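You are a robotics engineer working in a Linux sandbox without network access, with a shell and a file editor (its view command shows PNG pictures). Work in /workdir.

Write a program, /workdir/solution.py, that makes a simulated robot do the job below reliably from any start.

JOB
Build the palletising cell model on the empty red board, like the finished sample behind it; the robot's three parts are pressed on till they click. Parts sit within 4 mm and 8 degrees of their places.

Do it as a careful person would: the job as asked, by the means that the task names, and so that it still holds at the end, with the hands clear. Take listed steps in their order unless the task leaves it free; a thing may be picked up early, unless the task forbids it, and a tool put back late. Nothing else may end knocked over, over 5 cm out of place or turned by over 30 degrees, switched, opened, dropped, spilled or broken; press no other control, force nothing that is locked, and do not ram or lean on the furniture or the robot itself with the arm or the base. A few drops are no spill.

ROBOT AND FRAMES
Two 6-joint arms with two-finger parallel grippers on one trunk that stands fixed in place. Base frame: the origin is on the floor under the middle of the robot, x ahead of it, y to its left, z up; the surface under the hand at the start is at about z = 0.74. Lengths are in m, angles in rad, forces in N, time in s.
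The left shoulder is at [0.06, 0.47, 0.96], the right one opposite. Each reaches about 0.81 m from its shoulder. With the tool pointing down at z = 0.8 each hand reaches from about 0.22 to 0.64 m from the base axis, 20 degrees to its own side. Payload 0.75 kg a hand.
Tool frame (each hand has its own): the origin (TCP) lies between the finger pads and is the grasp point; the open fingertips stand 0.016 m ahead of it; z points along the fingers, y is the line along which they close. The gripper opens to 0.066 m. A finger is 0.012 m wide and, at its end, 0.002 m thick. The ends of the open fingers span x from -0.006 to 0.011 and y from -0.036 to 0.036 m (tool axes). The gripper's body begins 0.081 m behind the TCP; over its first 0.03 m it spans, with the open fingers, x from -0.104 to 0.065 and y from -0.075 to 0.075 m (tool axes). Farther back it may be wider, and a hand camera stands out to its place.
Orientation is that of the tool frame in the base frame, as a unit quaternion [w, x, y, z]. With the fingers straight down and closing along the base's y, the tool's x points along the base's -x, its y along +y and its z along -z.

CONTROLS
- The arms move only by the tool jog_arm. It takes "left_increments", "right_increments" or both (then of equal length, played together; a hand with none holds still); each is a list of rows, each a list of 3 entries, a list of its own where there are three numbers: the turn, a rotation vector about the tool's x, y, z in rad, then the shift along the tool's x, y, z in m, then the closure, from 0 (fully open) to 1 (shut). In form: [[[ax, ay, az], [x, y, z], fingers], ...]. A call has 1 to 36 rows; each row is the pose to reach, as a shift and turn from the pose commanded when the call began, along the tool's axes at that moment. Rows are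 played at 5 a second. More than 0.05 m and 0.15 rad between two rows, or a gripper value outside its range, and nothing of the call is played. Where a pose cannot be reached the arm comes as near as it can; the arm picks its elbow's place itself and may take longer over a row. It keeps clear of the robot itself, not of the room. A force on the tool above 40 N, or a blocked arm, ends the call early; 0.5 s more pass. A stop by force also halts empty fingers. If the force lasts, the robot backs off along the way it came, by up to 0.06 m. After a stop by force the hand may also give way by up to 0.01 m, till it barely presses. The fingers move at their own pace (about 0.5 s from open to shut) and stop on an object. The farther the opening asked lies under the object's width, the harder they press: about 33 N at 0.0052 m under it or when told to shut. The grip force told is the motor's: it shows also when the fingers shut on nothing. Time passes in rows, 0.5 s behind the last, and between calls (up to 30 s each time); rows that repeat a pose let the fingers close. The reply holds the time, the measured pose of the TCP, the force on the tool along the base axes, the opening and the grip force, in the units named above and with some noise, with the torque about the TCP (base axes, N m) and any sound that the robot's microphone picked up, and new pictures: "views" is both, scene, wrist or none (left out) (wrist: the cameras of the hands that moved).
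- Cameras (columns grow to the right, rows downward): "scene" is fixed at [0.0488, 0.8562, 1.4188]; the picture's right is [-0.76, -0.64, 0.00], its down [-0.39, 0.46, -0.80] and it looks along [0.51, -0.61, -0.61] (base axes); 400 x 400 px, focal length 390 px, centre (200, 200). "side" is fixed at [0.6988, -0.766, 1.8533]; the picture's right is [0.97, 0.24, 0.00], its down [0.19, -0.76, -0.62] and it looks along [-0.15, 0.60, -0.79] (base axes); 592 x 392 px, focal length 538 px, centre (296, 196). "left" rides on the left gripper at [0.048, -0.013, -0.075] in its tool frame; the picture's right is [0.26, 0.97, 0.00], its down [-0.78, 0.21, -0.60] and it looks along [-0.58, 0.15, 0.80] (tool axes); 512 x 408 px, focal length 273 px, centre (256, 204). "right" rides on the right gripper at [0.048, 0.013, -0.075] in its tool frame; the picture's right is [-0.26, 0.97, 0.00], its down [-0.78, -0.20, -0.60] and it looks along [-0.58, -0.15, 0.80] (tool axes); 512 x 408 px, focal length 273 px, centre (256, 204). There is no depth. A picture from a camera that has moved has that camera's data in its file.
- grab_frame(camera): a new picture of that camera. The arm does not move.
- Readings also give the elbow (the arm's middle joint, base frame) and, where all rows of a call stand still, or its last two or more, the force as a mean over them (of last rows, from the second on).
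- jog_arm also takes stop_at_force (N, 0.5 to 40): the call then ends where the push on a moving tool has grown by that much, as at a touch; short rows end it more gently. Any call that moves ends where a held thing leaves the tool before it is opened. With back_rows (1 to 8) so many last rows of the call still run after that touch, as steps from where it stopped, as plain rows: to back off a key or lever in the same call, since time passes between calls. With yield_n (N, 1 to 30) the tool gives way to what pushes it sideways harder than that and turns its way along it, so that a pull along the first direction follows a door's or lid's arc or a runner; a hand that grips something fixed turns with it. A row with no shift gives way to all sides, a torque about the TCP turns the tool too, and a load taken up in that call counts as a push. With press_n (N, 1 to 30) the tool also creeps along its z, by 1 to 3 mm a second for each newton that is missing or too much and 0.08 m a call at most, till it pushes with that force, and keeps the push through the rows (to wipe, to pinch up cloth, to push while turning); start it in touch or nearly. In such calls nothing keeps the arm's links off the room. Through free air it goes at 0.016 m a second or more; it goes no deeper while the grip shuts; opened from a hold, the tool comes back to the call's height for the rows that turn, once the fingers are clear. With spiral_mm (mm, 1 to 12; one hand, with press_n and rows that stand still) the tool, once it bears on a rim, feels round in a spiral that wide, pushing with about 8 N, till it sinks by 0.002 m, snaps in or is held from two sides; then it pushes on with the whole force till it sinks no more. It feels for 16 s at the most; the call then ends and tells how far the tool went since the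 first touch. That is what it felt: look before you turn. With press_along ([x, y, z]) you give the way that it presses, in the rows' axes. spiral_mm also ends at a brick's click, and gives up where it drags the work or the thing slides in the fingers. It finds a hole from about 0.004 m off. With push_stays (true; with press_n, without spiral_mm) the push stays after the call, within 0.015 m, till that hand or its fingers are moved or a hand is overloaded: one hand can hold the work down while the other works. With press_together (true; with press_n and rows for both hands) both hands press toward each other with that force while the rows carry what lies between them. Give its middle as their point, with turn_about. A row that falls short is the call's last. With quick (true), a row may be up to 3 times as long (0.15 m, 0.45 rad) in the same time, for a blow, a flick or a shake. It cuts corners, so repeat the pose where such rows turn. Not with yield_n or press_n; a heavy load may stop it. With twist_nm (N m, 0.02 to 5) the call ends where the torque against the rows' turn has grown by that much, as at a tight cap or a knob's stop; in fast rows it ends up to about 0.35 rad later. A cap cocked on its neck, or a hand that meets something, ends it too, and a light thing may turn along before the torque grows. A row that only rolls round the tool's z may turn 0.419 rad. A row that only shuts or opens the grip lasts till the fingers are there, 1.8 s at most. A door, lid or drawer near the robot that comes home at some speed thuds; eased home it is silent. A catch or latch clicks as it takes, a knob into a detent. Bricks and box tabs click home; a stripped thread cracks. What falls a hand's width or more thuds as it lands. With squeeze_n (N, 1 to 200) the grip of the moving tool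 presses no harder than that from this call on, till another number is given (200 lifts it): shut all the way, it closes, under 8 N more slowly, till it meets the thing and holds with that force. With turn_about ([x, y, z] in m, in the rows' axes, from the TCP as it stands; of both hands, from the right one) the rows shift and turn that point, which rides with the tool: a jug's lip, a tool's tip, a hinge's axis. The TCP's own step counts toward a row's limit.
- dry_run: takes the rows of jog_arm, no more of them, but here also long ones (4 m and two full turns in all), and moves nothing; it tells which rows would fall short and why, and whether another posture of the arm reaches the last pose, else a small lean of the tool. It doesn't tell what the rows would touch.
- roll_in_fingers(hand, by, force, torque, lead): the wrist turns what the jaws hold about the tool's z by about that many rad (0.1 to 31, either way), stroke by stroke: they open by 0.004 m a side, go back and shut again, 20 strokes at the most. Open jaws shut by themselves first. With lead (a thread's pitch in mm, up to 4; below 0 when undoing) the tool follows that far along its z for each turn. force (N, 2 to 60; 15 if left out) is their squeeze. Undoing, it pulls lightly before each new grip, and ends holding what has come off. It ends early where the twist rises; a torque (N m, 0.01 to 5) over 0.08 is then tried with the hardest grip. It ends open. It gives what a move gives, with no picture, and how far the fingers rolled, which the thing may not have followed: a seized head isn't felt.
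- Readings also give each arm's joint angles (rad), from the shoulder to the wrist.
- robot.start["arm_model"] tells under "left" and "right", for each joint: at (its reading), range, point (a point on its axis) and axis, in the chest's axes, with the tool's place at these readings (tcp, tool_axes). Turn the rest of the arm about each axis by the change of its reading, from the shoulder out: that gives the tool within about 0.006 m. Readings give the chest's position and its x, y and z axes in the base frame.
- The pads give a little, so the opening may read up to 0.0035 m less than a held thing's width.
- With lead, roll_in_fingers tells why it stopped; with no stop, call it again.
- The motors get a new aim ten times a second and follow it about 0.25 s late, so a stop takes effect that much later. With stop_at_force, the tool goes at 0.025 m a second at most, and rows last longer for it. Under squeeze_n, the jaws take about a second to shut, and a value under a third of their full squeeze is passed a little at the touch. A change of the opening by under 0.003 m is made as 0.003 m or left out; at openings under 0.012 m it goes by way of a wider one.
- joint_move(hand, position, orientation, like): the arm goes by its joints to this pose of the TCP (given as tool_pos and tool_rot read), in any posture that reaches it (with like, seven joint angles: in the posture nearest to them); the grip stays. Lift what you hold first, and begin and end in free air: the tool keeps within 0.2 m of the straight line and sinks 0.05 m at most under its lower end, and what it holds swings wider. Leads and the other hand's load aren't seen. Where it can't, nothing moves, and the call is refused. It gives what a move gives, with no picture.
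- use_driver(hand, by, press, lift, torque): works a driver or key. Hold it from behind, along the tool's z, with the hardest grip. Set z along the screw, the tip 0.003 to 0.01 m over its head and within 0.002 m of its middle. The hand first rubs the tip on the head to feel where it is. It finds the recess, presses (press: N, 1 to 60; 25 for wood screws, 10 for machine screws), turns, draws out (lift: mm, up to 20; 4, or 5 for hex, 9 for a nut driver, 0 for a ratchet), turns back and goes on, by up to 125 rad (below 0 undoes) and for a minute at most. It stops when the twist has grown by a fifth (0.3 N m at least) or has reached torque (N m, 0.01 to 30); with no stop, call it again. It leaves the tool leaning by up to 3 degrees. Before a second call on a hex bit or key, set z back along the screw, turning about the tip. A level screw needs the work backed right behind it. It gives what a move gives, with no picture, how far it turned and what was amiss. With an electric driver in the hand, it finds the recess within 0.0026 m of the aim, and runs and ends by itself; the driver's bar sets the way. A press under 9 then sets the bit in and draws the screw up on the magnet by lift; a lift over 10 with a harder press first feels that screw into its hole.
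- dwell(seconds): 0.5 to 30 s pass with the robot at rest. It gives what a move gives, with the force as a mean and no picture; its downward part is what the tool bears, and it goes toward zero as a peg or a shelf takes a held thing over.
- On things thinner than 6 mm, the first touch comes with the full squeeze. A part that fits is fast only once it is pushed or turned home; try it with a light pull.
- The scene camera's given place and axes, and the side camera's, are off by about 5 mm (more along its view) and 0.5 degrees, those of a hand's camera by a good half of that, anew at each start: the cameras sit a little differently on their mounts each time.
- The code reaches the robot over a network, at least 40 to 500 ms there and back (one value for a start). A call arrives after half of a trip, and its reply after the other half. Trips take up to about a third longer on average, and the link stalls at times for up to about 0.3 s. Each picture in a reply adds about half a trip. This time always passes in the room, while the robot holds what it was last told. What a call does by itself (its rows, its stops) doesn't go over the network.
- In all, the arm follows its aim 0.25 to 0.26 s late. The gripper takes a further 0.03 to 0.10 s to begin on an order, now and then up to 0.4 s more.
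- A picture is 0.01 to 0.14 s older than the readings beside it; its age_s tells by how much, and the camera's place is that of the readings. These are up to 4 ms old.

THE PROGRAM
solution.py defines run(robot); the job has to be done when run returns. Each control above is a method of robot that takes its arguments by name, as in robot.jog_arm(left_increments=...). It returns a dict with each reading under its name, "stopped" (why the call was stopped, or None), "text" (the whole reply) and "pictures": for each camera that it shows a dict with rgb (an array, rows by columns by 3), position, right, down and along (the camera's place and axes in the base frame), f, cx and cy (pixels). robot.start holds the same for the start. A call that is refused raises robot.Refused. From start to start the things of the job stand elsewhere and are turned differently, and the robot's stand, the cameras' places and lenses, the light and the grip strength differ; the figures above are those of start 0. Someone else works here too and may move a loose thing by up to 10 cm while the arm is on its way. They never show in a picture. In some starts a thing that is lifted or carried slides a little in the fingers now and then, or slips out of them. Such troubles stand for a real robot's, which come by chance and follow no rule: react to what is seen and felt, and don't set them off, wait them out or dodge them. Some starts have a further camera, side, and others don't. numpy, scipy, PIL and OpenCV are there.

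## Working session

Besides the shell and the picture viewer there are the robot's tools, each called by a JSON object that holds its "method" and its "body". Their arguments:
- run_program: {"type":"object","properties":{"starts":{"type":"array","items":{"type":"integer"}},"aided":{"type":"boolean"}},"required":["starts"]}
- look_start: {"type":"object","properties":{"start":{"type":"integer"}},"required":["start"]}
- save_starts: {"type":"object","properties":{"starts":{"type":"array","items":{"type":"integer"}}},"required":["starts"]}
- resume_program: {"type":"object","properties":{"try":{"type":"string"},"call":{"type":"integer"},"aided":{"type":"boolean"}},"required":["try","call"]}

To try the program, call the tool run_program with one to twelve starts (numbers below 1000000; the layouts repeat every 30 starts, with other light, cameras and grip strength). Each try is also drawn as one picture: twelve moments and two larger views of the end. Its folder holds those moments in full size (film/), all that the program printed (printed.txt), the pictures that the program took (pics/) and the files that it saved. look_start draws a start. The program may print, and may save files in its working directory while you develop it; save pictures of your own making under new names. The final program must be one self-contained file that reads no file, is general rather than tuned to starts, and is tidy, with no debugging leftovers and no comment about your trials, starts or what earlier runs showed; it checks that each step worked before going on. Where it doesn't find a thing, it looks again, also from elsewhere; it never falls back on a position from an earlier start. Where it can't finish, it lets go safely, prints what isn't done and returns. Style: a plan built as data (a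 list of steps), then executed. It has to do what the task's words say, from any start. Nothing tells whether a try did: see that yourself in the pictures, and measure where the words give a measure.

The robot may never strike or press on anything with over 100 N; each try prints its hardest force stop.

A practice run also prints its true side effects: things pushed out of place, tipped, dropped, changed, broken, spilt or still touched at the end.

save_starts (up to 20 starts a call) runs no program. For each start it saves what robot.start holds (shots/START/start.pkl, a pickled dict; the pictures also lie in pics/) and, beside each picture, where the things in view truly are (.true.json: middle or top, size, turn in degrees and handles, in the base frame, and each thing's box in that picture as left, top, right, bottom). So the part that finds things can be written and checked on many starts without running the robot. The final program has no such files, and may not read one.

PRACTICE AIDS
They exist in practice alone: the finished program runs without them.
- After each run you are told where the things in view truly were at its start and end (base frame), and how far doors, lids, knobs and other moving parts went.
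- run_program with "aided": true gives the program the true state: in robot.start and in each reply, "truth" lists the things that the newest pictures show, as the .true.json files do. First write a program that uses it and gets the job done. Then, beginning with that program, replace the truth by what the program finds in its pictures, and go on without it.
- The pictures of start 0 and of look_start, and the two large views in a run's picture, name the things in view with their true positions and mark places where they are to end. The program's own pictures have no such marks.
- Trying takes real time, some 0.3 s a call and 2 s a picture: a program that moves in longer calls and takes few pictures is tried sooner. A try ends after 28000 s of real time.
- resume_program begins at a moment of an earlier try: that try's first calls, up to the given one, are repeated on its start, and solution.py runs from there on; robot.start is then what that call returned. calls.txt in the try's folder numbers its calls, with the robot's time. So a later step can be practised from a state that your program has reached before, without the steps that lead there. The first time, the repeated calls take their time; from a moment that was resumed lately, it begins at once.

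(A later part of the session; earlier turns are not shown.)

```bash
cd /workdir && sed -n 600,660p runs/036_start163/log.txt | cut -c1-200; cat src/l_mover.py
```

```text
[664 1779s c387 w2141]  v140 r rod rack True 0.86 n123 [-0.   0.  -0.1  0.8 -0.2 -0.2] 
[664 1779s c387 w2142]  v140 r post True 0.92 n57 [-1.1 -1.1 -0.6  4.2 -4.8  0.8] 
[665 1779s c387 w2143]  v141 l board True 0.85 n254 [-0.9 -0.3  0.1  1.8 -2.8  1.6] 
[665 1779s c388 w2143]  v141 l post False 0.45 n101 [0. 0. 0. 0. 0. 0.] 
[668 1786s c388 w2149]  MISS l [-0.3  0.2 -3.9] of [-0.1 -0.9  0.2] F [ 8.1 -6.8 -2. ] lag [ 1.5  4.6 -0.1 -0.5 -1.7  2.8]
[669 1787s c388 w2151]  MISS l [-0.6  1.3 -2.7] of [ 0.3 -0.2  3.9] F [-7.2  8.  -3.4] lag [ 1.7  4.7 -1.4 -0.3 -1.5  4.1]
[670 1789s c388 w2152]  MISS l [-0.8  0.6 -3.2] of [ 0.6 -1.3  2.7] F [ 12.2 -13.7   1.7] lag [ 1.4  3.7 -1.2 -0.6 -2.5  3.8]
[674 1794s c388 w2158]  v142 r board True 0.95 n501 [ 0.  -0.   0.1 -0.1  0.  -0.1] 
[674 1794s c388 w2158]  v142 r rod rack True 0.87 n128 [-0.   0.  -0.   0.3 -0.1 -0.1] 
[674 1794s c388 w2158]  v142 r post True 0.76 n62 [-1.2 -1.  -0.6  3.5 -4.7 -0.5] 
[675 1794s c388 w2159]  v143 l board True 0.85 n275 [-0.8 -0.2  0.1  1.6 -3.1  0.8] 
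[675 1794s c388 w2159]  v143 l post False 0.41 n101 [0. 0. 0. 0. 0. 0.] 
[676 1794s c388 w2162]  DROP left_increments 3 6
[676 1798s c388 w2162]  TEXT jog_arm ['test drop; the commanded pose is now the measured one']
[676 1798s c388 w2162] ! put Trouble('test drop')
[676 1798s c388 w2162] > recover
[677 1801s c388 w2165]  MISS l [-1.2  1.7 30.5] of [ -6.1   5.9 104.6] F [ 2.6 -1.2  1.1] lag [ 1.2  3.9 -0.7 -1.  -2.7  6.2]
[677 1801s c389 w2165] > put post@[564.6 -12.7 957.3]
[677 1801s c389 w2165] ! put Trouble("that is out of the arm's reach")
[677 1801s c389 w2165] > recover
[677 1801s c389 w2165] > put post@[564.6 -12.7 957.3]
[677 1801s c389 w2165] ! put Trouble("that is out of the arm's reach")
[677 1801s c389 w2165] > recover
[677 1801s c389 w2166] > put post@[564.6 -12.7 957.3]
[677 1801s c389 w2166] ! put Trouble("that is out of the arm's reach")
[677 1801s c389 w2166] > recover
[677 1801s c389 w2166] > put post@[564.6 -12.7 957.3]
[677 1801s c389 w2166] ! put Trouble("that is out of the arm's reach")
[677 1801s c389 w2166] > recover
[677 1801s c389 w2166] > put post@[564.6 -12.7 957.3]
[677 1801s c389 w2166] ! put Trouble("that is out of the arm's reach")
[677 1801s c389 w2166] > recover
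[677 1801s c389 w2166] > put post@[564.6 -12.7 957.3]
[677 1801s c389 w2166] ! put Trouble("that is out of the arm's reach")
[677 1801s c389 w2166] > recover
[677 1801s c389 w2167] > put post@[564.6 -12.7 957.3]
[677 1801s c389 w2167] ! put Trouble("that is out of the arm's reach")
[677 1801s c389 w2167] > recover
[677 1801s c389 w2167] > put post@[564.6 -12.7 957.3]
[677 1801s c390 w2167]  > move_joints
[683 1809s c390 w2173]  > move_joints
[688 1816s c390 w2180]  v144 l board True 0.84 n452 [ 0.1 -0.   0.3 -0.2  1.6 -0.1] 
[688 1816s c390 w2180]  v144 l fence rack True 0.90 n223 [-0.   0.1 -0.3 -1.6  0.3  0.8] 
[688 1816s c391 w2181]  v144 l post False 0.28/0.60 n96 [0. 0. 0. 0. 0. 0.] 
[691 1828s c392 w2190]  v145 r board True 0.85 n968 [-0.1 -0.1  0.2 -0.   0.8  0.9] 
[691 1828s c392 w2190]  v145 r post True 0.92/0.94 n86 [-0.7 -1.  -0.4  2.  -2.2 -0.5] 
[692 1830s c392 w2192]  MISS l [-3.1 -1.7  0.9] of [ 3.6 -0.7  0. ] F [-2.5  3.2 -1.6] lag [-1.2  4.7 -0.4  1.3 -1.8  5.9]
[693 1833s c392 w2194]  MISS l [-0.6  1.8 -2.7] of [  3.1   1.7 -41.2] F [ 1.5 -1.4  0.3] lag [-1.3  4.4 -3.1  1.4 -2.2  3.3]
[695 1835s c392 w2196]  v146 l board True 0.84 n585 [-0.  -0.   0.2 -0.6  0.  -0. ] 
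[695 1835s c392 w2196]  v146 l fence rack True 0.87 n208 [-0.   0.  -0.2 -0.9  0.   0.3] 
[695 1835s c393 w2198]  v146 l post False 0.43/0.49 n104 [0. 0. 0. 0. 0. 0.] 
[699 1847s c394 w2208]  v147 r board True 0.86 n762 [-0.  -0.1  0.2 -0.6  0.3  0.1] 
[699 1847s c394 w2208]  v147 r rod rack True 0.83 n103 [-0.   0.  -0.4  2.  -0.3 -0.3] 
[699 1847s c394 w2208]  v147 r post True 0.92 n86 [-2.3 -2.3 -0.3  6.1 -5.2 -1.9] 
[702 1853s c394 w2213]  MISS l [ 1.6 -0.6  2.9] of [ 0.8 -0.7  1.8] F [ 6.7 -8.3  1.3] lag [-2.1  3.1 -1.5  0.6 -3.4 -0.2]
[708 1863s c395 w2220]  lower post sunk -1.4/0 doubt 1.88 from [0.5 1.  3.9] to [-0.1  0.   1.4] turn [ 0.2 -0.2 -0. ] tilt 32
[708 1863s c395 w2220]  > ease post@[509.9   0.  807.7]
[713 1871s c395 w2225]  MISS l [-0.9  1.3 -6. ] of [ 0.  0. 30.] F [  9.5 -11.7   0.4] lag [-1.8  1.2 -3.7  0.9 -1.6  1.7]
[714 1873s c395 w2226] > next_pick
[714 1873s c395 w2226] < next_pick ('post 3', 'post@[510.   -0.1 807.8]', np.float64(1.2), 'Put')
[714 1873s c395 w2226] > audit


# ---------------------------------------------------------------- getting about

PARK = np.array([0, -0.3, 1.7, 0, 1.6, 0])
ROOMY = JOINT_LOW + [0.3, 0.3, ELBOW_OFFSET + SAFE_BEND, 0.3, 0.3, 0.3]
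Way = namedtuple("Way", "cost clear worst stops")


@functools.lru_cache(maxsize=None)
def outlooks():
    """Camera poses round a point that show it in the part of the picture which the fingers leave free."""
    sights = [rot_z(bearing * DEG) @ rot_y((90 + dip) * DEG)
              for bearing in range(0, 360, 20) for dip in range(20, 90, 15)]
    rolls = [rot_z(roll * DEG) @ rot(-17 * DEG * X) for roll in range(0, 360, 30)]
    return np.array([[pose(R @ roll, -distance * R[:, 2]) for roll in rolls]
                     for R in sights for distance in (0.15, 0.2, 0.26, 0.33, 0.42)])


class Mover:
    """Moves one arm about without touching anything, as things stand when it is made."""

    def __init__(self, world, arm, blind=False):
        self.world, self.arm, self.other = world, arm, arm.other
        self.relief = world.relief(more=[UNSEEN] * blind)
        self.carried = world.carried(arm)
        self.few = thinned(self.carried, 0.02)
        self.other_balls = self.balls(self.other, self.other.pose, thinned(world.carried(self.other), 0.02))

    @staticmethod
    def balls(arm, tools, points):
        centres, radii = arm_balls(arm.side, tools)
        return np.concatenate([centres, apply_all(tools, points)], -2), np.r_[radii, [0.006] * len(points)]

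    def apart(self, tools):
        return balls_apart(self.balls(self.arm, tools, self.few), self.other_balls)

    def crowding(self, tools):
        apart = self.apart(tools)
        return (self.relief.crowding(self.arm.side, tools, self.carried)
                + sum(weight * (apart < margin + 0.005) for margin, weight in MARGINS))

    def tools_along(self, stops):
        return np.array([self.arm.calibration.tool(q)
                         for a, b in zip(stops, stops[1:]) for q in [a, *joint_line(a, b, 0.05)]])

    def above(self, q, least=0.0):
        """The joint readings at which the hand is clear, as little as may be above where it is at q."""
        calibration, options = self.arm.calibration, []
        T = calibration.tool(q)
        foot = self.carried[apply(T, self.carried)[:, 2].argmin()]
        for height in np.arange(0, 0.2, 0.015):
            q = calibration.joints(self.arm.raised(T, height, foot), q)
            if height >= least:
                crowding = self.relief.crowding(self.arm.side, shifted(calibration.tool(q), -0.005 * Z), self.carried)
                options.append((crowding, height, q))
                if crowding == 0:
                    break
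        return min(options, key=lambda option: option[:2])[2]

    def rise(self):
        q = self.above(self.arm.q)
        if np.abs(q - self.arm.q).max() > 0.015:
            self.arm.glide(self.arm.calibration.tool(q), 0.02)

    def way_to(self, goal):
        """Joint readings to pass on the way; they are bent away from the straight line till it is clear."""
        start, random = self.arm.q, np.random.default_rng(0)
        ends = self.crowding(self.tools_along([start, start]))[0] + self.crowding(self.tools_along([goal, goal]))[0]

        def rate(stops):
            crowding = self.crowding(self.tools_along([start, *stops, goal]))
            return Way(crowding.sum() + 0.02 * len(crowding), crowding.sum() <= 2 * ends + 2, crowding.max(), stops)

        best = rate([])
        for attempt in range(200):
            if best.clear:
                break
            stops = best.stops
            if not (len(stops) and attempt % 3):
                stops = start + np.outer(np.sort(random.random(2)) ** [2, 0.5], goal - start)
            change = random.normal(size=(2, 6)) * [0.2, 0.2, 0.25, 0.2, 0.3, 0.4] - [0, 0.25, 0, 0, 0, 0]
            stops = np.clip(stops + change * random.random((2, 1)) * (0.5 + attempt / 100), ROOMY, JOINT_HIGH - 0.05)
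            best = min(best, rate(stops), key=lambda way: way.cost)
        if best.worst >= 100 > ends:
            raise Trouble("there is no free way for the arm")
        return [*best.stops, goal]

    def make_room(self, *stops):
        """Sends the other hand home if it is idle and near this one's way."""
        if (not self.world.riders(self.other) and np.abs(self.other.q - PARK).max() > 0.1
                and self.apart(self.tools_along([self.arm.q, *stops])).min() < 0.06):
            Mover(self.world, self.other).travel(PARK, False)
            self.__init__(self.world, self.arm)

    def travel(self, goal, first_right=True):
        self.rise()
        if first_right:
            self.make_room(goal)
        for q in self.way_to(goal):
            self.arm.swing(q)
        for thing in self.world.riders(self.arm):
            thing.disturb(0.7 * DEG, 0.5 * MM)

    def joints(self, tool):
        cost, q = posture_costs(self.arm, tool, True)
        if cost == np.inf:
            raise Trouble("that is out of the arm's reach")
        return self.arm.calibration.joints(tool, q)

    def approach(self, tool, least):
        """Goes to a clear place straight above that pose of the tool."""
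        q = self.joints(tool)
        high = self.above(q, least)
        self.make_room(high, q)
        self.travel(high)

    def hidden(self, points, eyes, but):
        """The share of the points that something hides from each eye."""
        other_hand = [(shape, self.other.pose) for shape in (BODY, fingers(round(self.other.width / MM)))]
        scene = self.world.scene(but) + other_hand
        centres, radii = (values[-6:] for values in arm_balls(self.other.side, self.other.pose))
        shares = []
        for point in points:
            rays, to = eyes - point, centres - point
            along = np.clip(rays @ to.T / (rays ** 2).sum(1, keepdims=True), 0, 1)
            blocked = (np.linalg.norm(along[..., None] * rays[:, None] - to, axis=2) < radii).any(1)
            for shape, T in scene:
                blocked |= shape.cast(apply(inv(T), point), rays @ T[:3, :3])[0] < 1
            shares.append(blocked)
        return np.mean(shares, 0)

    def outlook(self, points, but=(), earlier=(), distance=0.15, dip=35 * DEG, across=0 * Z):
        """The cost and joint readings of the best view of the points, from a new side and across a given direction."""
        centre, cameras = points.mean(0), outlooks().copy()
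        offsets = cameras[:, 0, :3, 3].copy()
        cameras[..., :3, 3] += centre
        tools = cameras @ inv(self.world.cameras[self.arm].local)
        costs, q = posture_costs(self.arm, tools, True)
        view_costs = (8 * np.abs(np.linalg.norm(offsets, axis=1) - distance)
                      + 4 * self.hidden(points, centre + offsets, but)
                      + (np.arcsin(unit(offsets)[:, 2]) - dip) ** 2 + 2 * (unit(offsets) @ across) ** 2
                      + sum(2 * np.maximum(unit(offsets) @ unit(eye - centre), 0) ** 4 for eye in earlier))
        costs = (0.5 * costs + view_costs[:, None] + 0.08 * np.abs(q - self.arm.q).sum(-1)).ravel()
        order = np.argsort(costs)[:np.isfinite(costs).sum()]
        for batch in np.array_split(order, len(order) // 40 + 1):
            poses = tools.reshape(-1, 4, 4)[batch]
            clear = (self.crowding(poses) == 0) & (self.apart(poses) > 0.04)
            if clear.any():
                return costs[batch[clear][0]], q.reshape(-1, 6)[batch[clear][0]]
        return np.inf, None
```

```bash
cd /workdir && cat src/j_routes.py; cat dev/core.py
```

```text
# ---------------------------------------------------------------- which hand takes a part, how, and by way of what

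Hold = namedtuple("Hold", "arm tool width cost askew", defaults=(None,))
Route = namedtuple("Route", "cost hold then", defaults=(None,))
Put = namedtuple("Put", "pose final")
Pass = namedtuple("Pass", "giver_pose taker")
NO_ROUTE = Route(np.inf, None)
TRANSFER_COST = 2.0


@functools.lru_cache(maxsize=None)
def meeting_poses(side):
    """Poses of a hand that holds a part out to the other one."""
    return np.array([pose(rot_z(side * (90 + turn) * DEG) @ rot_y((90 + dip) * DEG) @ rot_z(roll * DEG), (x, y, z))
                     for x in (0.36, 0.44) for y in (-0.08, 0, 0.08) for z in (0.9, 0.98, 1.06)
                     for turn in range(-75, 31, 15) for dip in range(-15, 76, 15) for roll in range(0, 360, 30)])


class Router:
    """Finds the cheapest way to bring a part to its place: directly, by way of the table, or from hand to hand."""

    def __init__(self, arms, kind, relief, goal=None, clicks=False):
        self.arms, self.kind, self.relief, self.goal, self.clicks = arms, kind, relief, goal, clicks
        self.all_holds = [Hold(arm, *grasp) for arm in arms for grasp in kind.grasps]
        self.meetings = {}

    def rate(self, holds, T, lenient=False):
        """Each hold's cost with the part at T, and the turn of the part that suits it best."""
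        costs, spins = np.full((len(holds), len(self.kind.spins)), np.inf), self.kind.spins
        for arm in self.arms:
            i = [k for k, hold in enumerate(holds) if hold.arm is arm]
            if i:
                tools = T @ spins @ np.array([holds[k].tool for k in i])[:, None]
                widths = np.repeat([holds[k].width for k in i], len(spins))
                costs[i] = hold_costs(arm, tools.reshape(-1, 4, 4), widths, self.relief, lenient).reshape(len(i), -1)
        return costs.min(1), spins[costs.argmin(1)]

    def picks(self, T, lenient=False, holds=None):
        """The ways to pick the part up at T, best first."""
        holds = self.all_holds if holds is None else holds
        return sorted([h._replace(tool=spin @ h.tool, cost=h.cost + cost)
                       for h, cost, spin in zip(holds, *self.rate(holds, T, lenient)) if cost < np.inf],
                      key=lambda h: h.cost)

    def askew(self, T):
        """Holds with the hand turned or leaning off the part's line; the fingers turn the part as they shut."""
        holds, leans = [], [0] if self.kind.round else [0, 11, -11, 22, -22]
        angles = np.array([a for a in itertools.product(range(-50, 51, 10), leans) if any(a)]) * DEG
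        for hold, spin in itertools.product(self.all_holds, self.kind.spins if self.kind.round else [np.eye(4)]):
            square = T @ spin @ hold.tool
            if square[2, 2] < -0.15 and abs(square[2, 1]) < (0.135 if self.kind.round else 0.42):
                turns, pad = angles @ [Z, unit(np.cross(square[:3, 1], Z))], apply(square, PAD)
                tools = np.array([turned_about(square, pad, turn) for turn in turns])
                widths = np.minimum(hold.width * (1 + np.abs(angles).sum(1) / 2), FULL_OPENING)
                for i in np.flatnonzero(np.isfinite(hold_costs(hold.arm, tools, widths, self.relief, True))):
                    width = self.kind.span(inv(T) @ tools[i], FULL_OPENING)
                    if width < FULL_OPENING - 0.006:
                        cost = hold.cost + 1 + np.abs(angles[i]) @ [4, 6]
                        holds.append(Hold(hold.arm, inv(T) @ tools[i], width, cost, turns[i] @ tools[i, :3, :3]))
        return holds

    def finishes(self, holds, lenient=False):
        """Routes by which these holds put the part straight in its place."""
        costs, spins = self.rate(holds, shifted(self.goal, 0.002 * Z), lenient)
        if self.clicks:
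            off_axis = np.array([norm(apply(hold.tool, PAD)[:2]) for hold in holds])
            costs = np.where(off_axis < 0.012, 1.5 * costs + 80 * off_axis, np.inf)
        return sorted([Route(h.cost + cost, h, Put(self.goal @ spin, True))
                       for h, cost, spin in zip(holds, costs, spins) if cost < np.inf], key=lambda route: route.cost)

    def spots(self, rests):
        """Free and level places between the arms at which the part can be left in one of these rests."""
        places = [(x, y, TABLE_Z) for x in np.arange(0.33, 0.6, 0.015) for y in np.arange(-0.21, 0.22, 0.015)]
        places = np.array(sorted(places, key=lambda p: math.hypot(p[0] - 0.06, abs(p[1]) + 0.47)))
        found = []
        for T in (at(yaw=yaw) @ rest for rest in rests for yaw in range(0, self.kind.period(rest), 30)):
            T = shifted(T, -apply(T, self.kind.shape.middle) * [1, 1, 0])
            points = places[:, None] + thinned(apply(T, self.kind.load) * [1, 1, 0], 0.008)
            highest, lowest = -self.relief.gap(points, 0.009).min(1), -self.relief.gap(points, 0).max(1)
            taken, most = [], 12 if self.kind.period(T) < 30 else 3
            for place in (places + highest[:, None] * Z)[(highest - lowest < 0.001) & (highest < DECK * MM + 0.002)]:
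                if len(taken) < most and all(norm(place - other) > 0.04 for other in taken):
                    taken.append(place)
            found += [shifted(T, place) for place in taken]
        return found

    def anywhere(self, hold):
        """A place at which this hold can leave the part for now, or None."""
        for rests in (self.kind.steady, self.kind.rests):
            costs = [(*self.rate([hold], T, True), T) for T in self.spots(rests)]
            cost, spin, T = min(costs, key=lambda option: option[0][0], default=([np.inf], None, None))
            if cost[0] < np.inf:
                return Put(T @ spin[0], False)
        return None

    def onward(self):
        """The routes that may follow a transfer."""
        return self.finishes(self.all_holds) or self.finishes(self.all_holds, True)

    def stations(self):
        """Places on the table from which the part can be taken straight to its place, with the cost of that."""
        onward = varied(self.onward, 16)
        holds, costs = [route.hold for route in onward], [route.cost for route in onward]
        spots = self.spots(self.kind.steady) if onward else ()
        options = [((self.rate(holds, T)[0] + costs).min(), T) for T in spots]
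        return sorted([option for option in options if option[0] < np.inf], key=lambda option: option[0])

    def by_table(self, holds, stations, lenient):
        """For each hold its best route by way of one of these places, best first."""
        routes = [NO_ROUTE] * len(holds)
        for later, T in stations:
            costs, spins = self.rate(holds, T, lenient)
            routes = [cheapest([route, Route(hold.cost + cost + TRANSFER_COST + later, hold, Put(T @ spin, False))])
                      for route, hold, cost, spin in zip(routes, holds, costs, spins)]
        return sorted([route for route in routes if route.hold], key=lambda route: route.cost)

    def meeting(self, giver, taker):
        """The giver's best tool pose for a handover, and its cost."""
        if giver.arm not in self.meetings:
            poses = meeting_poses(giver.arm.side)
            costs = posture_costs(giver.arm, poses)[0] + 3 * (poses[:, 2, 3] - 0.9)
            self.meetings[giver.arm] = poses[costs < 2], costs[costs < 2]
        poses, costs = self.meetings[giver.arm]
        theirs = poses @ (inv(giver.tool) @ taker.tool)
        their_costs, q = posture_costs(taker.arm, theirs)
        costs = costs + their_costs
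        carried = np.vstack([finger_points(FULL_OPENING), apply(inv(giver.tool), self.kind.load)])
        for i in np.argsort(costs)[:min(60, np.isfinite(costs).sum())]:
            back, their_back = (T @ pose(p=-0.06 * Z) for T in (poses[i], theirs[i]))
            their_back_cost, back_q = posture_costs(taker.arm, their_back, True)
            mine, others = arm_balls(giver.arm.side, poses[i]), arm_balls(taker.arm.side, theirs[i])
            if (np.isfinite(their_back_cost + posture_costs(giver.arm, back, True)[0])
                    and np.abs(back_q - q[i]).max() < 1
                    and balls_apart(mine, (others[0][-6:], others[1][-6:])) > 0.03
                    and balls_apart((mine[0][-6:], mine[1][-6:]), others) > 0.03
                    and not self.relief.crowding(giver.arm.side, np.array([poses[i], back]), carried).any()
                    and not self.relief.crowding(taker.arm.side, np.array([theirs[i], their_back]),
                                                 finger_points(FULL_OPENING)).any()):
                return poses[i], costs[i]
        return None, np.inf

    def by_air(self, holds, onward, lenient, patience=400):
        best = NO_ROUTE
        spins = self.kind.spins[::3 if self.kind.round else 1]
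        takers = [(route.hold._replace(tool=spin @ route.hold.tool), route.cost) for route in onward for spin in spins]
        if not takers:
            return best
        a, b = np.array([hold.tool for hold in holds]), np.array([hold.tool for hold, _ in takers])
        facing = a[:, :3, 2] @ b[:, :3, 2].T
        apart = np.linalg.norm(apply_all(a, PAD[None]) - apply_all(b, PAD[None])[:, 0], axis=2)
        other = np.array([hold.arm.side for hold in holds])[:, None] != [hold.arm.side for hold, _ in takers]
        costs = np.add.outer([hold.cost for hold in holds], [cost for _, cost in takers]) + TRANSFER_COST
        costs = np.where(other & (facing < 0.4) & (apart > 0.018), costs + 0.5 * (facing + 1), np.inf)
        order = np.argsort(costs, axis=None)[:min(20000, np.isfinite(costs).sum())]
        for i, j in zip(*np.unravel_index(order, costs.shape)):
            if costs[i, j] + 0.3 > best.cost or patience <= 0:
                break
            giver, taker = holds[i], takers[j][0]
            bodies = [(apply(hold.tool, HAND_BALLS[:, :3]), HAND_BALLS[:, 3]) for hold in (giver, taker)]
            if balls_apart(*bodies) < 0.012:
                continue
            gap, patience = hands_apart(giver.tool, giver.width, taker.tool, taker.width), patience - 1
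            if gap > (0.016 if lenient else 0.022):
                T, cost = self.meeting(giver, taker)
                cost, patience = cost + costs[i, j] + 20 * max(0.04 - gap, 0), patience - 8
                if cost < best.cost:
                    best = Route(cost, giver, Pass(T, taker))
        return best

    def direct(self, holds, lenient=False):
        """The best route with one transfer at most that begins with one of these holds."""
        best = cheapest(self.finishes(holds, lenient))
        if not holds or best.cost < holds[0].cost + TRANSFER_COST + 0.5:
            return best
        return cheapest([best, *self.by_table(varied(holds, 16), self.stations, lenient),
                         self.by_air(holds, self.onward, lenient)])

    def set_down_first(self, holds, rests, lenient, best=NO_ROUTE):
        """The best route that first leaves the part on the table in one of these rests."""
        firsts = [cheapest(self.by_table(holds[::len(holds) // 60 + 1], [(0, T)], True)) for T in self.spots(rests)]
        for first in sorted(firsts, key=lambda route: route.cost)[:24]:
            if first.cost + TRANSFER_COST + 2 < best.cost:
                later = self.direct(self.picks(first.then.pose, lenient), lenient)
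                best = cheapest([best, first._replace(cost=first.cost + later.cost)])
        return best

    def roundabouts(self, holds):
        """Routes with more transfers, the likelier ones first."""
        air_then_table = self.by_air(holds, self.by_table(self.all_holds, self.stations, False), True)
        yield self.set_down_first(holds, self.kind.steady, False, air_then_table)
        later = self.onward
        for rests in (self.kind.steady, self.kind.lying):
            routes = [self.by_air([hold], later, True, 60) for hold in self.all_holds[::len(self.all_holds) // 90 + 1]]
            later = [route for route in routes if route.hold]
            yield self.by_air(holds, later, True)
            yield self.set_down_first(holds, rests, True)

    def route(self, holds, lenient=False):
        """The best route that begins with one of these holds."""
        best = self.direct(holds, lenient)
        if best.hold or not (lenient and holds and self.onward):
            return best
        return next((route for route in self.roundabouts(holds) if route.hold), NO_ROUTE)

    def fetch(self, T, lenient):
        """The best route for the part that lies at T."""
        route = self.route(self.picks(T, lenient), lenient)
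        return self.route(self.picks(T, True, self.askew(T)), True) if lenient and not route.hold else route


def cheapest(routes):
    return min([NO_ROUTE, *routes], key=lambda route: route.cost)


def varied(options, count):
    """The best few holds (or routes) for each arm that are not much alike."""
    chosen = []
    for option in options:
        hold = getattr(option, "hold", option)
        rivals = [h for h in (getattr(o, "hold", o) for o in chosen) if h.arm is hold.arm]
        if len(rivals) < count and all(np.abs(h.tool - hold.tool)[:3].max(0) @ [1, 0, 1, 20] > 0.3 for h in rivals):
            chosen.append(option)
    return chosen
import glob,pickle,sys,time
for f in sorted(glob.glob('/workdir/src/[a-y]_*.py')):
    exec(compile(open(f).read(),f,'exec'),globals())
np.set_printoptions(precision=2,suppress=True,linewidth=220)
def pics(run):
    L=pickle.load(open(f'/workdir/runs/{run}/log.pkl','rb'));out=[]
    for n,k,r in L:
        if n=='grab_frame':
            h=k['camera'];p=Picture(r['pictures'][h]);p.h=h;p.tag=r.get('tag');p.state=r.get('state');p.read=p.camera.copy();p.truth=r.get('truth');p.cmd=r.get('cmd');out.append(p)
    return out
def draw(p,items,others=(),scale=2,crop=None,gamma=0.7,step=2.0):
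    im=(255*(p.rgb[...,::-1]/255.)**gamma).astype(np.uint8)
    im=cv2.resize(im,None,fx=scale,fy=scale,interpolation=cv2.INTER_CUBIC);allpx=[]
    for k,(sh,T) in enumerate(items):
        L=outline(p,sh,T,[x for j,x in enumerate(items) if j!=k]+list(others),step)
        if not len(L.points):continue
        px=(p.project(apply(T,L.points))[0]+.5)*scale-.5;allpx.append(px)
        for q,w in zip(px,L.weight):cv2.circle(im,(int(round(q[0]*8)),int(round(q[1]*8))),7,(0,255,0) if w>.5 else (255,255,0),-1,cv2.LINE_AA,3)
    if crop and allpx:
        a=np.vstack(allpx);c=((a.min(0)+a.max(0))/2).astype(int);r=crop*scale//2
        im=cv2.copyMakeBorder(im,r,r,r,r,0)[c[1]:c[1]+2*r,c[0]:c[0]+2*r].copy()
    return im
sys.path.insert(0,'/workdir/dev')
from mont import mont
class Up(pickle.Unpickler):
    def persistent_load(s,p):return globals()[p[1]] if p[0]=='g' else KINDS[p[1]] if p[0]=='k' else None
def state(run,n=None):
    f=sorted(glob.glob(f'/workdir/runs/{run}/s[0-9]*.pkl'));f=f[-1] if n is None else f[0] if n==0 else f'/workdir/runs/{run}/s{n:04d}.pkl'
    return Up(open(f,'rb')).load()
```

```bash
cd /workdir && cat src/i_room.py src/g_arm.py; sed -n 575,600p runs/036_start163/log.txt | cut -c1-200
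```

```text
# ---------------------------------------------------------------- room for the hands

def thinned(points, spacing):
    return points[np.unique(np.round(points / spacing), axis=0, return_index=True)[1]]


def spaced(shape, spacing):
    points = shape.skin(spacing)
    return points[shape.distance(points, 0.01) > -1e-4]


BODY_POINTS = spaced(BODY, 0.018)
FINGER = Shape(finger_pieces(0)[:2])
FINGER_POINTS = np.vstack([FINGER.corners[:4], [p for p in spaced(FINGER, 0.005) if p[2] > -0.015],
                           [p for p in spaced(FINGER, 0.009) if p[2] <= -0.015]])
HAND_BALLS = np.array([(0, y, -0.095, 0.042) for y in (-0.05, 0, 0.05)] + [
    (-0.075, 0, -0.106, 0.045), (0.042, 0, -0.103, 0.04), (0, 0, -0.145, 0.055), (0, 0, -0.2, 0.06)])
PLATFORM = [box(0, 174, -950, 950, 0, 96), box(0, 50, -200, 200, 0, 500)]
TABLE_ENDS = [box(950, 1150, -950, 950, 0, 500), box(0, 1150, 800, 950, 0, 500), box(0, 1150, -950, -800, 0, 500)]
SURROUNDINGS = Shape(painted("unknown", PLATFORM + TABLE_ENDS)), pose(p=TABLE_Z * Z)
MAY_BE_TAKEN = [box(0, 1150, -950, 950, 0, 115), box(660, 1150, -450, 450, 0, 270)]
UNSEEN = Shape(painted("unknown", MAY_BE_TAKEN)), pose(p=TABLE_Z * Z)
MARGINS = ((0.021, 1), (0.012, 10), (0.003, 100))


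def opening_for(width):
    return np.minimum(width + FINGER_ROOM, FULL_OPENING)


def finger_points(opening):
    """Points on both fingers, for one opening or many."""
    one = FINGER_POINTS + np.asarray(opening)[..., None, None] / 2 * Y
    return np.concatenate([one, one * [1, -1, 1]], -2)


def apply_all(poses, points):
    return points @ poses[..., :3, :3].swapaxes(-1, -2) + poses[..., None, :3, 3]


def arm_balls(side, tools):
    """Balls (centre and radius) that cover the hand's body and the forearm, for many tool poses."""
    hand = apply_all(tools, HAND_BALLS[:, :3])
    wrist, top = hand[..., -1, :], shoulder(side)
    out = unit(wrist - top)
    half = np.linalg.norm(wrist - top, axis=-1, keepdims=True) / 2
    elbow = top + half * out + np.sqrt(np.maximum(FORE_LINK ** 2 - half ** 2, 0)) * unit(Z - out * out[..., 2:])
    forearm = wrist[..., None, :] + np.linspace(0.2, 1, 5)[:, None] * (elbow - wrist)[..., None, :]
    return np.concatenate([hand, forearm], -2), np.r_[HAND_BALLS[:, 3], [0.05] * 5]


def balls_apart(a, b):
    gaps = np.linalg.norm(a[0][..., :, None, :] - b[0][..., None, :, :], axis=-1) - a[1][:, None] - b[1]
    return gaps.min((-1, -2))


class Relief:
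    """The heights of all that stands on the table. What is above it can be reached from straight above."""
    CELL, CORNER, CELLS = 0.0015, np.array([0.04, -0.95]), np.array([700, 1270])

    def __init__(self, scene):
        top = np.zeros(self.CELLS, np.uint16)
        pieces = [apply(T, corners) for shape, T in [SURROUNDINGS, *scene] for corners in shape.pieces]
        for corners in sorted(pieces, key=lambda corners: corners[:, 2].max()):
            outline_ = np.round((corners[:, :2] - self.CORNER)[:, ::-1] / self.CELL * 8).astype(np.int32)
            height = max(0, round((corners[:, 2].max() - TABLE_Z) * 1e4))
            cv2.fillConvexPoly(top, cv2.convexHull(outline_), height, cv2.LINE_8, 3)
        self.layers = {0: top}

    def grown(self, cells):
        if cells < 0 and cells not in self.layers:
            self.layers[cells] = cv2.erode(self.layers[0], np.ones((1 - 2 * cells,) * 2, np.uint8))
        if cells not in self.layers:
            first = max(n for n in self.layers if n < cells)
            layer = self.layers[first]
            for n in range(first, cells):
                brush = cv2.getStructuringElement(cv2.MORPH_RECT if n % 2 else cv2.MORPH_CROSS, (3, 3))
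                layer = cv2.dilate(layer, brush)
            self.layers[cells] = layer
        return self.layers[cells]

    def gap(self, points, margin):
        """How far the points are above the relief, when that is grown sideways by the margin."""
        cells = np.clip(((points[..., :2] - self.CORNER) / self.CELL + 0.5).astype(int), 0, self.CELLS - 1)
        return points[..., 2] - TABLE_Z - 1e-4 * self.grown(round(margin / self.CELL))[cells[..., 0], cells[..., 1]]

    def body_gap(self, side, tools, margin):
        centres, radii = arm_balls(side, tools)
        under_forearm = self.gap(centres[..., -5:, :], 0.024) - radii[-5:]
        return np.minimum(self.gap(apply_all(tools, BODY_POINTS), margin).min(-1), under_forearm.min(-1))

    def crowding(self, side, tools, carried):
        """0 where the hand and the points it carries (fingers and load) are well clear, over 100 where they touch."""
        points = apply_all(tools, carried)
        return sum(weight * (np.minimum(self.gap(points, margin).min(-1), self.body_gap(side, tools, margin)) < margin)
                   for margin, weight in MARGINS)


def posture_costs(arm, tools, lenient=False):
    """How awkward each tool pose is for the arm (inf: out of reach), and the joint readings for it."""
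    q = arm.calibration.postures(tools)
    room = np.minimum(q - JOINT_LOW, JOINT_HIGH - q).min(-1)
    bend, pitch = q[..., 2] + arm.calibration.state[2] - ELBOW_OFFSET, np.abs(q[..., 4])
    strict = 0.0 if lenient else 1.0
    ok = (room > 0.03 + 0.05 * strict) & (bend > 0.25 + 0.07 * strict) & (pitch > 0.15 + 0.08 * strict)
    cost = (2 * np.maximum(0.25 - room, 0) + 2 * np.maximum(0.6 - bend, 0) + 2 * np.maximum(0.6 - pitch, 0)
            + 0.15 * q[..., 3] ** 2 + 0.02 * q[..., 5] ** 2 + 0.5 * (q[..., 4] < 0))
    for T in arm.mishaps:
        alike = (tools[..., :3, :3] * T[:3, :3]).sum((-1, -2)) > 1 + 2 * math.cos(25 * DEG)
        near = np.linalg.norm(tools[..., :3, 3] - T[:3, 3], axis=-1) < 0.016
        cost += 1.2 * (alike & near)[..., None]
    cost = np.where(ok, cost, np.inf)
    best = cost.argmin(-1)
    return cost.min(-1), np.take_along_axis(q, best[..., None, None], -2)[..., 0, :]


def hold_costs(arm, tools, widths, relief, lenient=False):
    """How poor it is to take or let go of a part with the tool at each pose (inf: not possible)."""
    costs = np.full(len(tools), np.inf)
    i = np.flatnonzero((tools[:, 2, 2] < -0.15) & (np.abs(tools[:, 2, 1]) < (0.42 if lenient else 0.3)))
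    cost, q = posture_costs(arm, tools[i], lenient)
    higher = tools[i].copy()
    higher[:, 2, 3] += 0.035
    cost_higher, q_higher = posture_costs(arm, higher, True)
    ok = np.isfinite(cost + cost_higher) & (np.abs(q - q_higher).max(-1) < 0.8)
    i, cost = i[ok], cost[ok]
    ok = relief.body_gap(arm.side, tools[i], 0.009 if lenient else 0.012) > (0.003 if lenient else 0.007)
    i, cost = i[ok], cost[ok]
    points = apply_all(tools[i], np.concatenate([finger_points(opening_for(widths[i])), finger_points(widths[i])], -2))
    gap = relief.gap(points, 0.0 if lenient else 0.0015).min(-1)
    tight = 0.6 * (relief.gap(points, 0.0045).min(-1) < 0) + 0.3 * (relief.body_gap(arm.side, tools[i], 0.021) < 0.015)
    tilt, camera_low = np.arccos(np.minimum(-tools[i, 2, 2], 1)), np.maximum(-tools[i, 2, 0], 0)
    cost += tight + 200 * np.maximum(0.003 - gap, 0) + 0.9 * tilt ** 2 + camera_low + 2 * np.abs(tools[i, 2, 1])
    costs[i] = np.where(gap > (-0.002 if lenient else 0.001), cost, np.inf)
    return costs


def hands_apart(giver, giver_width, taker, taker_width):
    """The least gap between two hands on one part, while one comes and the other goes; fingers count double."""
    T = inv(giver) @ taker
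    slides = [T, shifted(T, -0.025 * T[:3, 2]), shifted(T, 0.025 * Z)]
    theirs = np.vstack([finger_points(opening_for(taker_width)), finger_points(taker_width)])
    theirs, body = (np.vstack([apply(S, points) for S in slides]) for points in (theirs, BODY_POINTS))
    tips = [fingers(round(w / MM)) for w in (giver_width, float(opening_for(giver_width)))]
    return min(BODY.distance(np.vstack([theirs, body]), 0.05).min(), tips[1].distance(body, 0.05).min(),
               2 * min(shape.distance(theirs, 0.025).min() for shape in tips))


# ---------------------------------------------------------------- moving an arm

SAG = np.array([0, -2.7, -1.0, -10, -5.5, -15]) * 1e-3
PLAY = np.array([2.8, 5.5, 0.5, 2.5, 3.0, 3.5]) * 1e-3
PLAY_UNDER_LOAD = np.array([0, 1.5, 1.1, 0, 0, 0]) * 1e-3
AIM_NOISE = np.array([1.3, 2.0, 3.5, 2.0, 3.0, 2.0]) * 1e-3
STIFFNESS = np.array([150, 230, 260, 45, 130, 10])
EMPTY, SAFE_BEND = 0.0025, 0.45
PAD = np.array([0.003, 0.0, 0.008])
WORTH_MOVING = np.array([0.5, 0.8, 1.2, 1.5, 1.5, 2.5]) * 1e-3


def joint_line(start, goal, step):
    return np.linspace(start, goal, int(np.abs(goal - start) @ [1, 1, 0.8, 0.4, 0.4, 0.3] / step) + 2)[1:]


class Arm:
    """One arm. Poses are where the tool truly is; joint play and sag are allowed for."""

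    def __init__(self, robot, name, belief):
        self.robot, self.name, self.side = robot, name, SIDES[name]
        self.calibration = Calibration(belief, self.side)
        self.q, self.other, self.clicked, self.adrift, self.mishaps = None, None, False, False, []
        self.lag_state, self.lag_cov = np.zeros((6, 2)), np.tile(np.eye(2) * 0.003 ** 2, (6, 1, 1))
        self.read(robot.start)
        self.closure = 1 - min(self.width / FULL_OPENING, 1.0)
        self.aim = self.q + self.lag(self.q, 0)

    def read(self, reply):
        seven = reply[self.name + "_joint angles"]
        w, x, y, z = reply[self.name + "_tool_rot"]
        self.width, self.force = reply[self.name + "_width"], np.array(reply[self.name + "_contact_force"])
        self.set_reading(pose(Rotation.from_quat([x, y, z, w]).as_matrix(), reply[self.name + "_tool_pos"]),
                         np.delete(seven, 2), 0.9e-3, 0.6e-3)

    def set_reading(self, T, q, turn_noise, joint_noise):
        weight = np.r_[[1 / turn_noise] * 3, [1 / 0.12e-3] * 3]
        chain = links(self.side, q)
        J = jacobian(chain) * weight[:, None]
        q = q + np.linalg.solve(J.T @ J + np.eye(6) / joint_noise ** 2, J.T @ (weight * twist_between(chain.tool, T)))
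        travelled = 0.0 if self.q is None else np.abs(q - self.q) @ [1, 1, 1, 0.5, 0.5, 0.3]
        if travelled > 0.005:
            self.calibration.moved_by(travelled)
            self.lag_cov += np.eye(2) * 0.002 ** 2 * min(1, travelled / 0.3)
        self.q = q

    @property
    def pose(self):
        return self.calibration.tool(self.q)

    @property
    def span(self):
        """The width of what the fingers hold, as the pads give a little."""
        return self.width + 0.0012

    def slopes(self):
        return self.calibration.slopes(self.q)

    def lag(self, q, heading):
        """How far the command has to lead each joint that moves the given way (0: rests mid-play)."""
        torque = weight_torques(links(self.side, q))
        play = PLAY + PLAY_UNDER_LOAD * np.abs(torque) + self.lag_state[:, 1]
        return SAG * torque + self.lag_state[:, 0] + heading * np.maximum(play, 0.001)

    def learn_lag(self, lead, heading):
        surprise = lead - self.lag(self.q, heading)
        for j in np.flatnonzero(heading):
            h = np.array([1, heading[j]])
            gain = self.lag_cov[j] @ h / (h @ self.lag_cov[j] @ h + AIM_NOISE[j] ** 2)
            self.lag_state[j] += gain * np.clip(surprise[j], -0.01, 0.01)
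            self.lag_cov[j] += np.eye(2) * 0.0003 ** 2 - np.outer(gain, h @ self.lag_cov[j])

    def swing(self, goal):
        """Goes straight by the joints to those readings."""
        heading = np.where(np.abs(goal - self.q) > 0.05, np.sign(goal - self.q), 0)
        aim = np.clip(goal + self.lag(goal, heading), JOINT_LOW + 0.005, JOINT_HIGH - 0.005)
        if self.adrift or min(self.q[4] * np.sign(aim[4]), abs(aim[4])) < 0.12:
            self.move_joints(aim)
        self.play([aim] * 3)

    def move_joints(self, aim):
        """Unlike rows, joint moves tell which way the wrist is to bend, and do not build on the last command."""
        for q in joint_line(self.aim, aim, 0.8):
            T = links(self.side, q).tool
            x, y, z, w = Rotation.from_matrix(T[:3, :3]).as_quat().tolist()
            try:
                reply = self.robot.joint_move(hand=self.name, position=T[:3, 3].tolist(), orientation=[w, x, y, z],
                                              like=np.insert(q, 2, 0).tolist())
            except self.robot.Refused:
                self.play([q])
            else:
                self.adrift = False
                self.finish_move(reply, q, True)

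    def finish_move(self, reply, aim, free):
        """Takes in the reply to a move; tells whether it ran to its end. If a free one did not, that is trouble."""
        self.read(reply)
        reset, short = "now the measured one" in reply["text"], "out of reach" in reply["text"]
        self.aim = self.q + self.lag(self.q, 0) if short else aim
        self.adrift |= short
        for arm in (self, self.other) if reset else ():
            arm.aim, arm.adrift = arm.q, True
        self.clicked |= "snap" in reply["text"]
        if self.closure == 1 and self.width < EMPTY:
            raise Trouble("there is nothing between the fingers")
        if free and (reply["stopped"] or short):
            raise Trouble(reply["stopped"] or "the arm did not get there")
        return not (reply["stopped"] or short)

    def play(self, aims, free=True):
        """Plays joint commands as rows, with more rows where they lie far apart; tells whether all were played."""
        rows = []
        for a, b in zip([self.aim, *aims], aims):
            span = np.abs(b - a) @ np.linalg.norm(jacobian(links(self.side, (a + b) / 2)).reshape(2, 3, 6), axis=1).T
            rows += list(np.linspace(a, b, int(max(span / [0.14, 0.045])) + 2)[1:])
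        for first in range(0, len(rows), 36):
            back, part = inv(links(self.side, self.aim).tool), rows[first:first + 36]
            steps = [back @ links(self.side, aim).tool for aim in part]
            try:
                reply = self.robot.jog_arm(**{self.name + "_increments": [
                    [rotvec(T[:3, :3]).tolist(), T[:3, 3].tolist(), self.closure] for T in steps]})
            except self.robot.Refused as refusal:
                raise Trouble(f"the robot refused a move: {refusal}") from None
            if not self.finish_move(reply, part[-1], free):
                return False
        return True

    def glide(self, target, step=0.012, free=True):
        """Moves the tool straight to the target, and then rests each joint in the middle of its play."""
        start, q, aims = self.pose, self.q, []
        span = twist_between(start, target)
        count = int(min(30, 1 + max(norm(span[3:]) / step, norm(span[:3]) / 0.07)))
        shares = np.r_[np.arange(1, count) / count, 1 - 0.2 / count, 1]
        heading, anchor = np.zeros(6), self.q
        for share in shares:
            q = self.calibration.joints(blend(start, target, share), q)
            going = np.abs(q - anchor) > WORTH_MOVING
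            heading, anchor = np.where(going, np.sign(q - anchor), heading), np.where(going, q, anchor)
            aims.append(q + self.lag(q, heading))
        self.play(aims + [aims[-1]] * 2 + [q + self.lag(q, 0)], free)
        if free:
            self.learn_lag(aims[-1] - self.q, heading)

    def settle(self, target, tolerance, focus=PAD, step=0.012):
        """Glides to the target and corrects till the readings agree, above all at the focus (tool frame)."""
        for slack in (1, 1, 1, 1.2, 1.4, 1.6, 2, 2.5):
            miss, turn = apply(target, focus) - apply(self.pose, focus), twist_between(self.pose, target)[:3]
            if norm(np.r_[miss * [1, 1, 0.6], 0.03 * turn]) < slack * tolerance:
                break
            self.glide(target, step)

    def raised(self, T, height, foot):
        """The pose T, that much higher. Where the elbow would get too straight, the hand leans back about the foot."""
        def bend(tool):
            return np.nan_to_num(self.calibration.postures(tool)[0, 2] - ELBOW_OFFSET)

        high, least = shifted(T, height * Z), min(bend(T) - 0.01, SAFE_BEND)
        back = unit(np.cross(T[:3, 3] - shoulder(self.side), Z))
        options = (turned_about(high, apply(high, foot), lean * DEG * back) for lean in range(45))
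        return next((tool for tool in options if bend(tool) > least), high)

    def come(self, target, tolerance, focus=PAD):
        """Gets straight above the target, and then comes down to it."""
        offset = apply(self.pose, focus) - apply(target, focus)
        if norm(offset[:2]) > 0.002 and offset[2] > 0.008:
            self.glide(self.raised(target, offset[2], focus))
        self.settle(target, tolerance, focus)

    def push(self, q, point, force):
        """Aims so far beyond the readings q that the hand, if it is held there, bears on the point with that force."""
        wrench = np.r_[np.cross(point - self.pose[:3, 3], force), force]
        aim = q + self.lag(q, 0) + jacobian(links(self.side, q)).T @ wrench / STIFFNESS
        return self.play([*np.linspace(self.aim, aim, 4)[1:], aim], False)

    def rest(self):
        self.finish_move(self.robot.dwell(seconds=0.5), self.aim, False)

    def grip(self, opening):
        closure = 1 - min(float(opening) / FULL_OPENING, 1.0)
        if closure != self.closure:
            self.closure = closure
            self.play([self.aim] * 3, False)

    def look(self):
        picture = Picture(self.robot.grab_frame(camera=self.name)["pictures"][self.name])
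        self.set_reading(picture.camera @ inv(nominal_mount(self.side)), self.q, 0.3e-3, 0.01)
        return picture
[639 1725s c381 w2084]  v135 r board True 0.79 n857 [-0.1  0.1  0.3 -0.4  0.2  1.4] 
[639 1725s c381 w2084]  v135 r rod rack True 0.92 n33 [-0.2 -0.  -0.3  1.9  0.1 -1.1] 
[639 1725s c383 w2086]  v135 r post False 0.48/0.47 n86 [0. 0. 0. 0. 0. 0.] 
[642 1734s c383 w2094]  v136 r board True 0.84 n876 [-0.   0.   0.2 -0.   1.3  0.3] 
[642 1734s c384 w2094]  v136 r post False 0.37/0.47 n43 [0. 0. 0. 0. 0. 0.] 
[646 1748s c385 w2106]  v137 r board True 0.94 n493 [ 0.1 -0.1  0.3 -1.5  1.1  0. ] 
[646 1748s c385 w2106]  v137 r rod rack True 0.85 n123 [-0.1 -0.  -0.6  3.5 -0.3 -0.6] 
[646 1748s c385 w2106]  v137 r post True 0.92 n55 [-0.1 -0.8 -0.5  0.9 -0.2  1.9] 
[647 1751s c385 w2109]  MISS l [-1.7 -4.3  2.7] of [ 0.4  9.7 -5.5] F [ 12.1 -14.4   0.7] lag [-2.2 -1.3  6.   0.3  3.4  0.7]
[648 1753s c385 w2112]  MISS l [-3.  -3.2 -0.4] of [ 1.7  4.3 -2.7] F [-9.7  8.6 -3.8] lag [-3.7 -2.3  7.4  1.8  2.5 -0.7]
[649 1755s c385 w2114]  MISS l [-2.4 -3.5  0.5] of [3.  3.2 0.4] F [-7.9  6.8 -4. ] lag [-4.8 -2.4  7.9  3.   2.7 -0.2]
[650 1757s c385 w2116]  MISS l [-2.5 -2.9 -0.4] of [ 2.4  3.5 -0.5] F [ 3.4 -8.6 -0.3] lag [-5.7 -2.4  7.4  3.9  2.7 -0.7]
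[651 1759s c385 w2118]  MISS l [-2.7 -2.7 -3.1] of [2.5 2.9 0.4] F [ 10.8 -16.9   0.2] lag [-6.7 -1.7  5.4  4.9  3.5  1.3]
[653 1762s c385 w2122]  MISS l [ 6.   8.3 -1. ] of [2.2 1.8 0.2] F [-10.5  12.2  -3.2] lag [-4.9 -2.   5.7  3.   3.2  1. ]
[654 1764s c385 w2124]  MISS l [2.4 4.2 2.3] of [-6.  -8.3  1. ] F [-11.1  12.6  -2.9] lag [-2.5  1.2  3.7  5.4  0.  -1. ]
[655 1764s c386 w2125]  v138 r board True 0.95 n480 [ 0.  -0.   0.1 -0.4 -0.1 -0. ] 
[655 1764s c386 w2125]  v138 r rod rack True 0.85 n124 [-0.   0.  -0.1  0.9 -0.2 -0.2] 
[655 1764s c386 w2126]  v138 r post True 0.70/0.75 n24 [-0.7 -0.7 -0.3  0.8 -1.5 -0.5] 
[656 1764s c387 w2128]  v139 l board True 0.84 n240 [-0.1  0.3  0.1  0.2 -0.3  0.5] 
[657 1768s c387 w2131]  MISS l [ 2.   3.9 -0.4] of [-1.5 -3.7 -2.1] F [ 11.1 -11.    0.5] lag [-1.3  3.   1.5  6.5  1.8  1.2]
[658 1770s c387 w2133]  MISS l [ 0.3  1.9 -4.2] of [-2.  -3.9  0.4] F [ 13.6 -16.1   3.4] lag [-0.8  2.1  0.9  7.   0.9  1.7]
[659 1772s c387 w2135]  MISS l [-3.2 -1.1  2.3] of [-0.3 -1.9  4.2] F [-5.8  6.6 -1.7] lag [-2.2  5.6 -0.7  5.6 -2.6  3.3]
[660 1774s c387 w2136]  MISS l [ 1.7  4.4 -1.9] of [ 3.2  1.1 -2.3] F [-3.3  4.5 -0.9] lag [ 0.2  7.3 -2.1  3.2 -0.9  4.8]
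[662 1777s c387 w2139]  MISS l [ 1.1  2.4 -3.2] of [1.7 0.8 2.3] F [-1.   0.6 -1.8] lag [ 0.9  6.1 -2.2  1.  -0.9  4.8]
[664 1779s c387 w2141]  v140 r board True 0.96 n492 [ 0.   0.   0.1 -0.3  0.  -0.1] 
[664 1779s c387 w2141]  v140 r rod rack True 0.86 n123 [-0.   0.  -0.1  0.8 -0.2 -0.2] 
```

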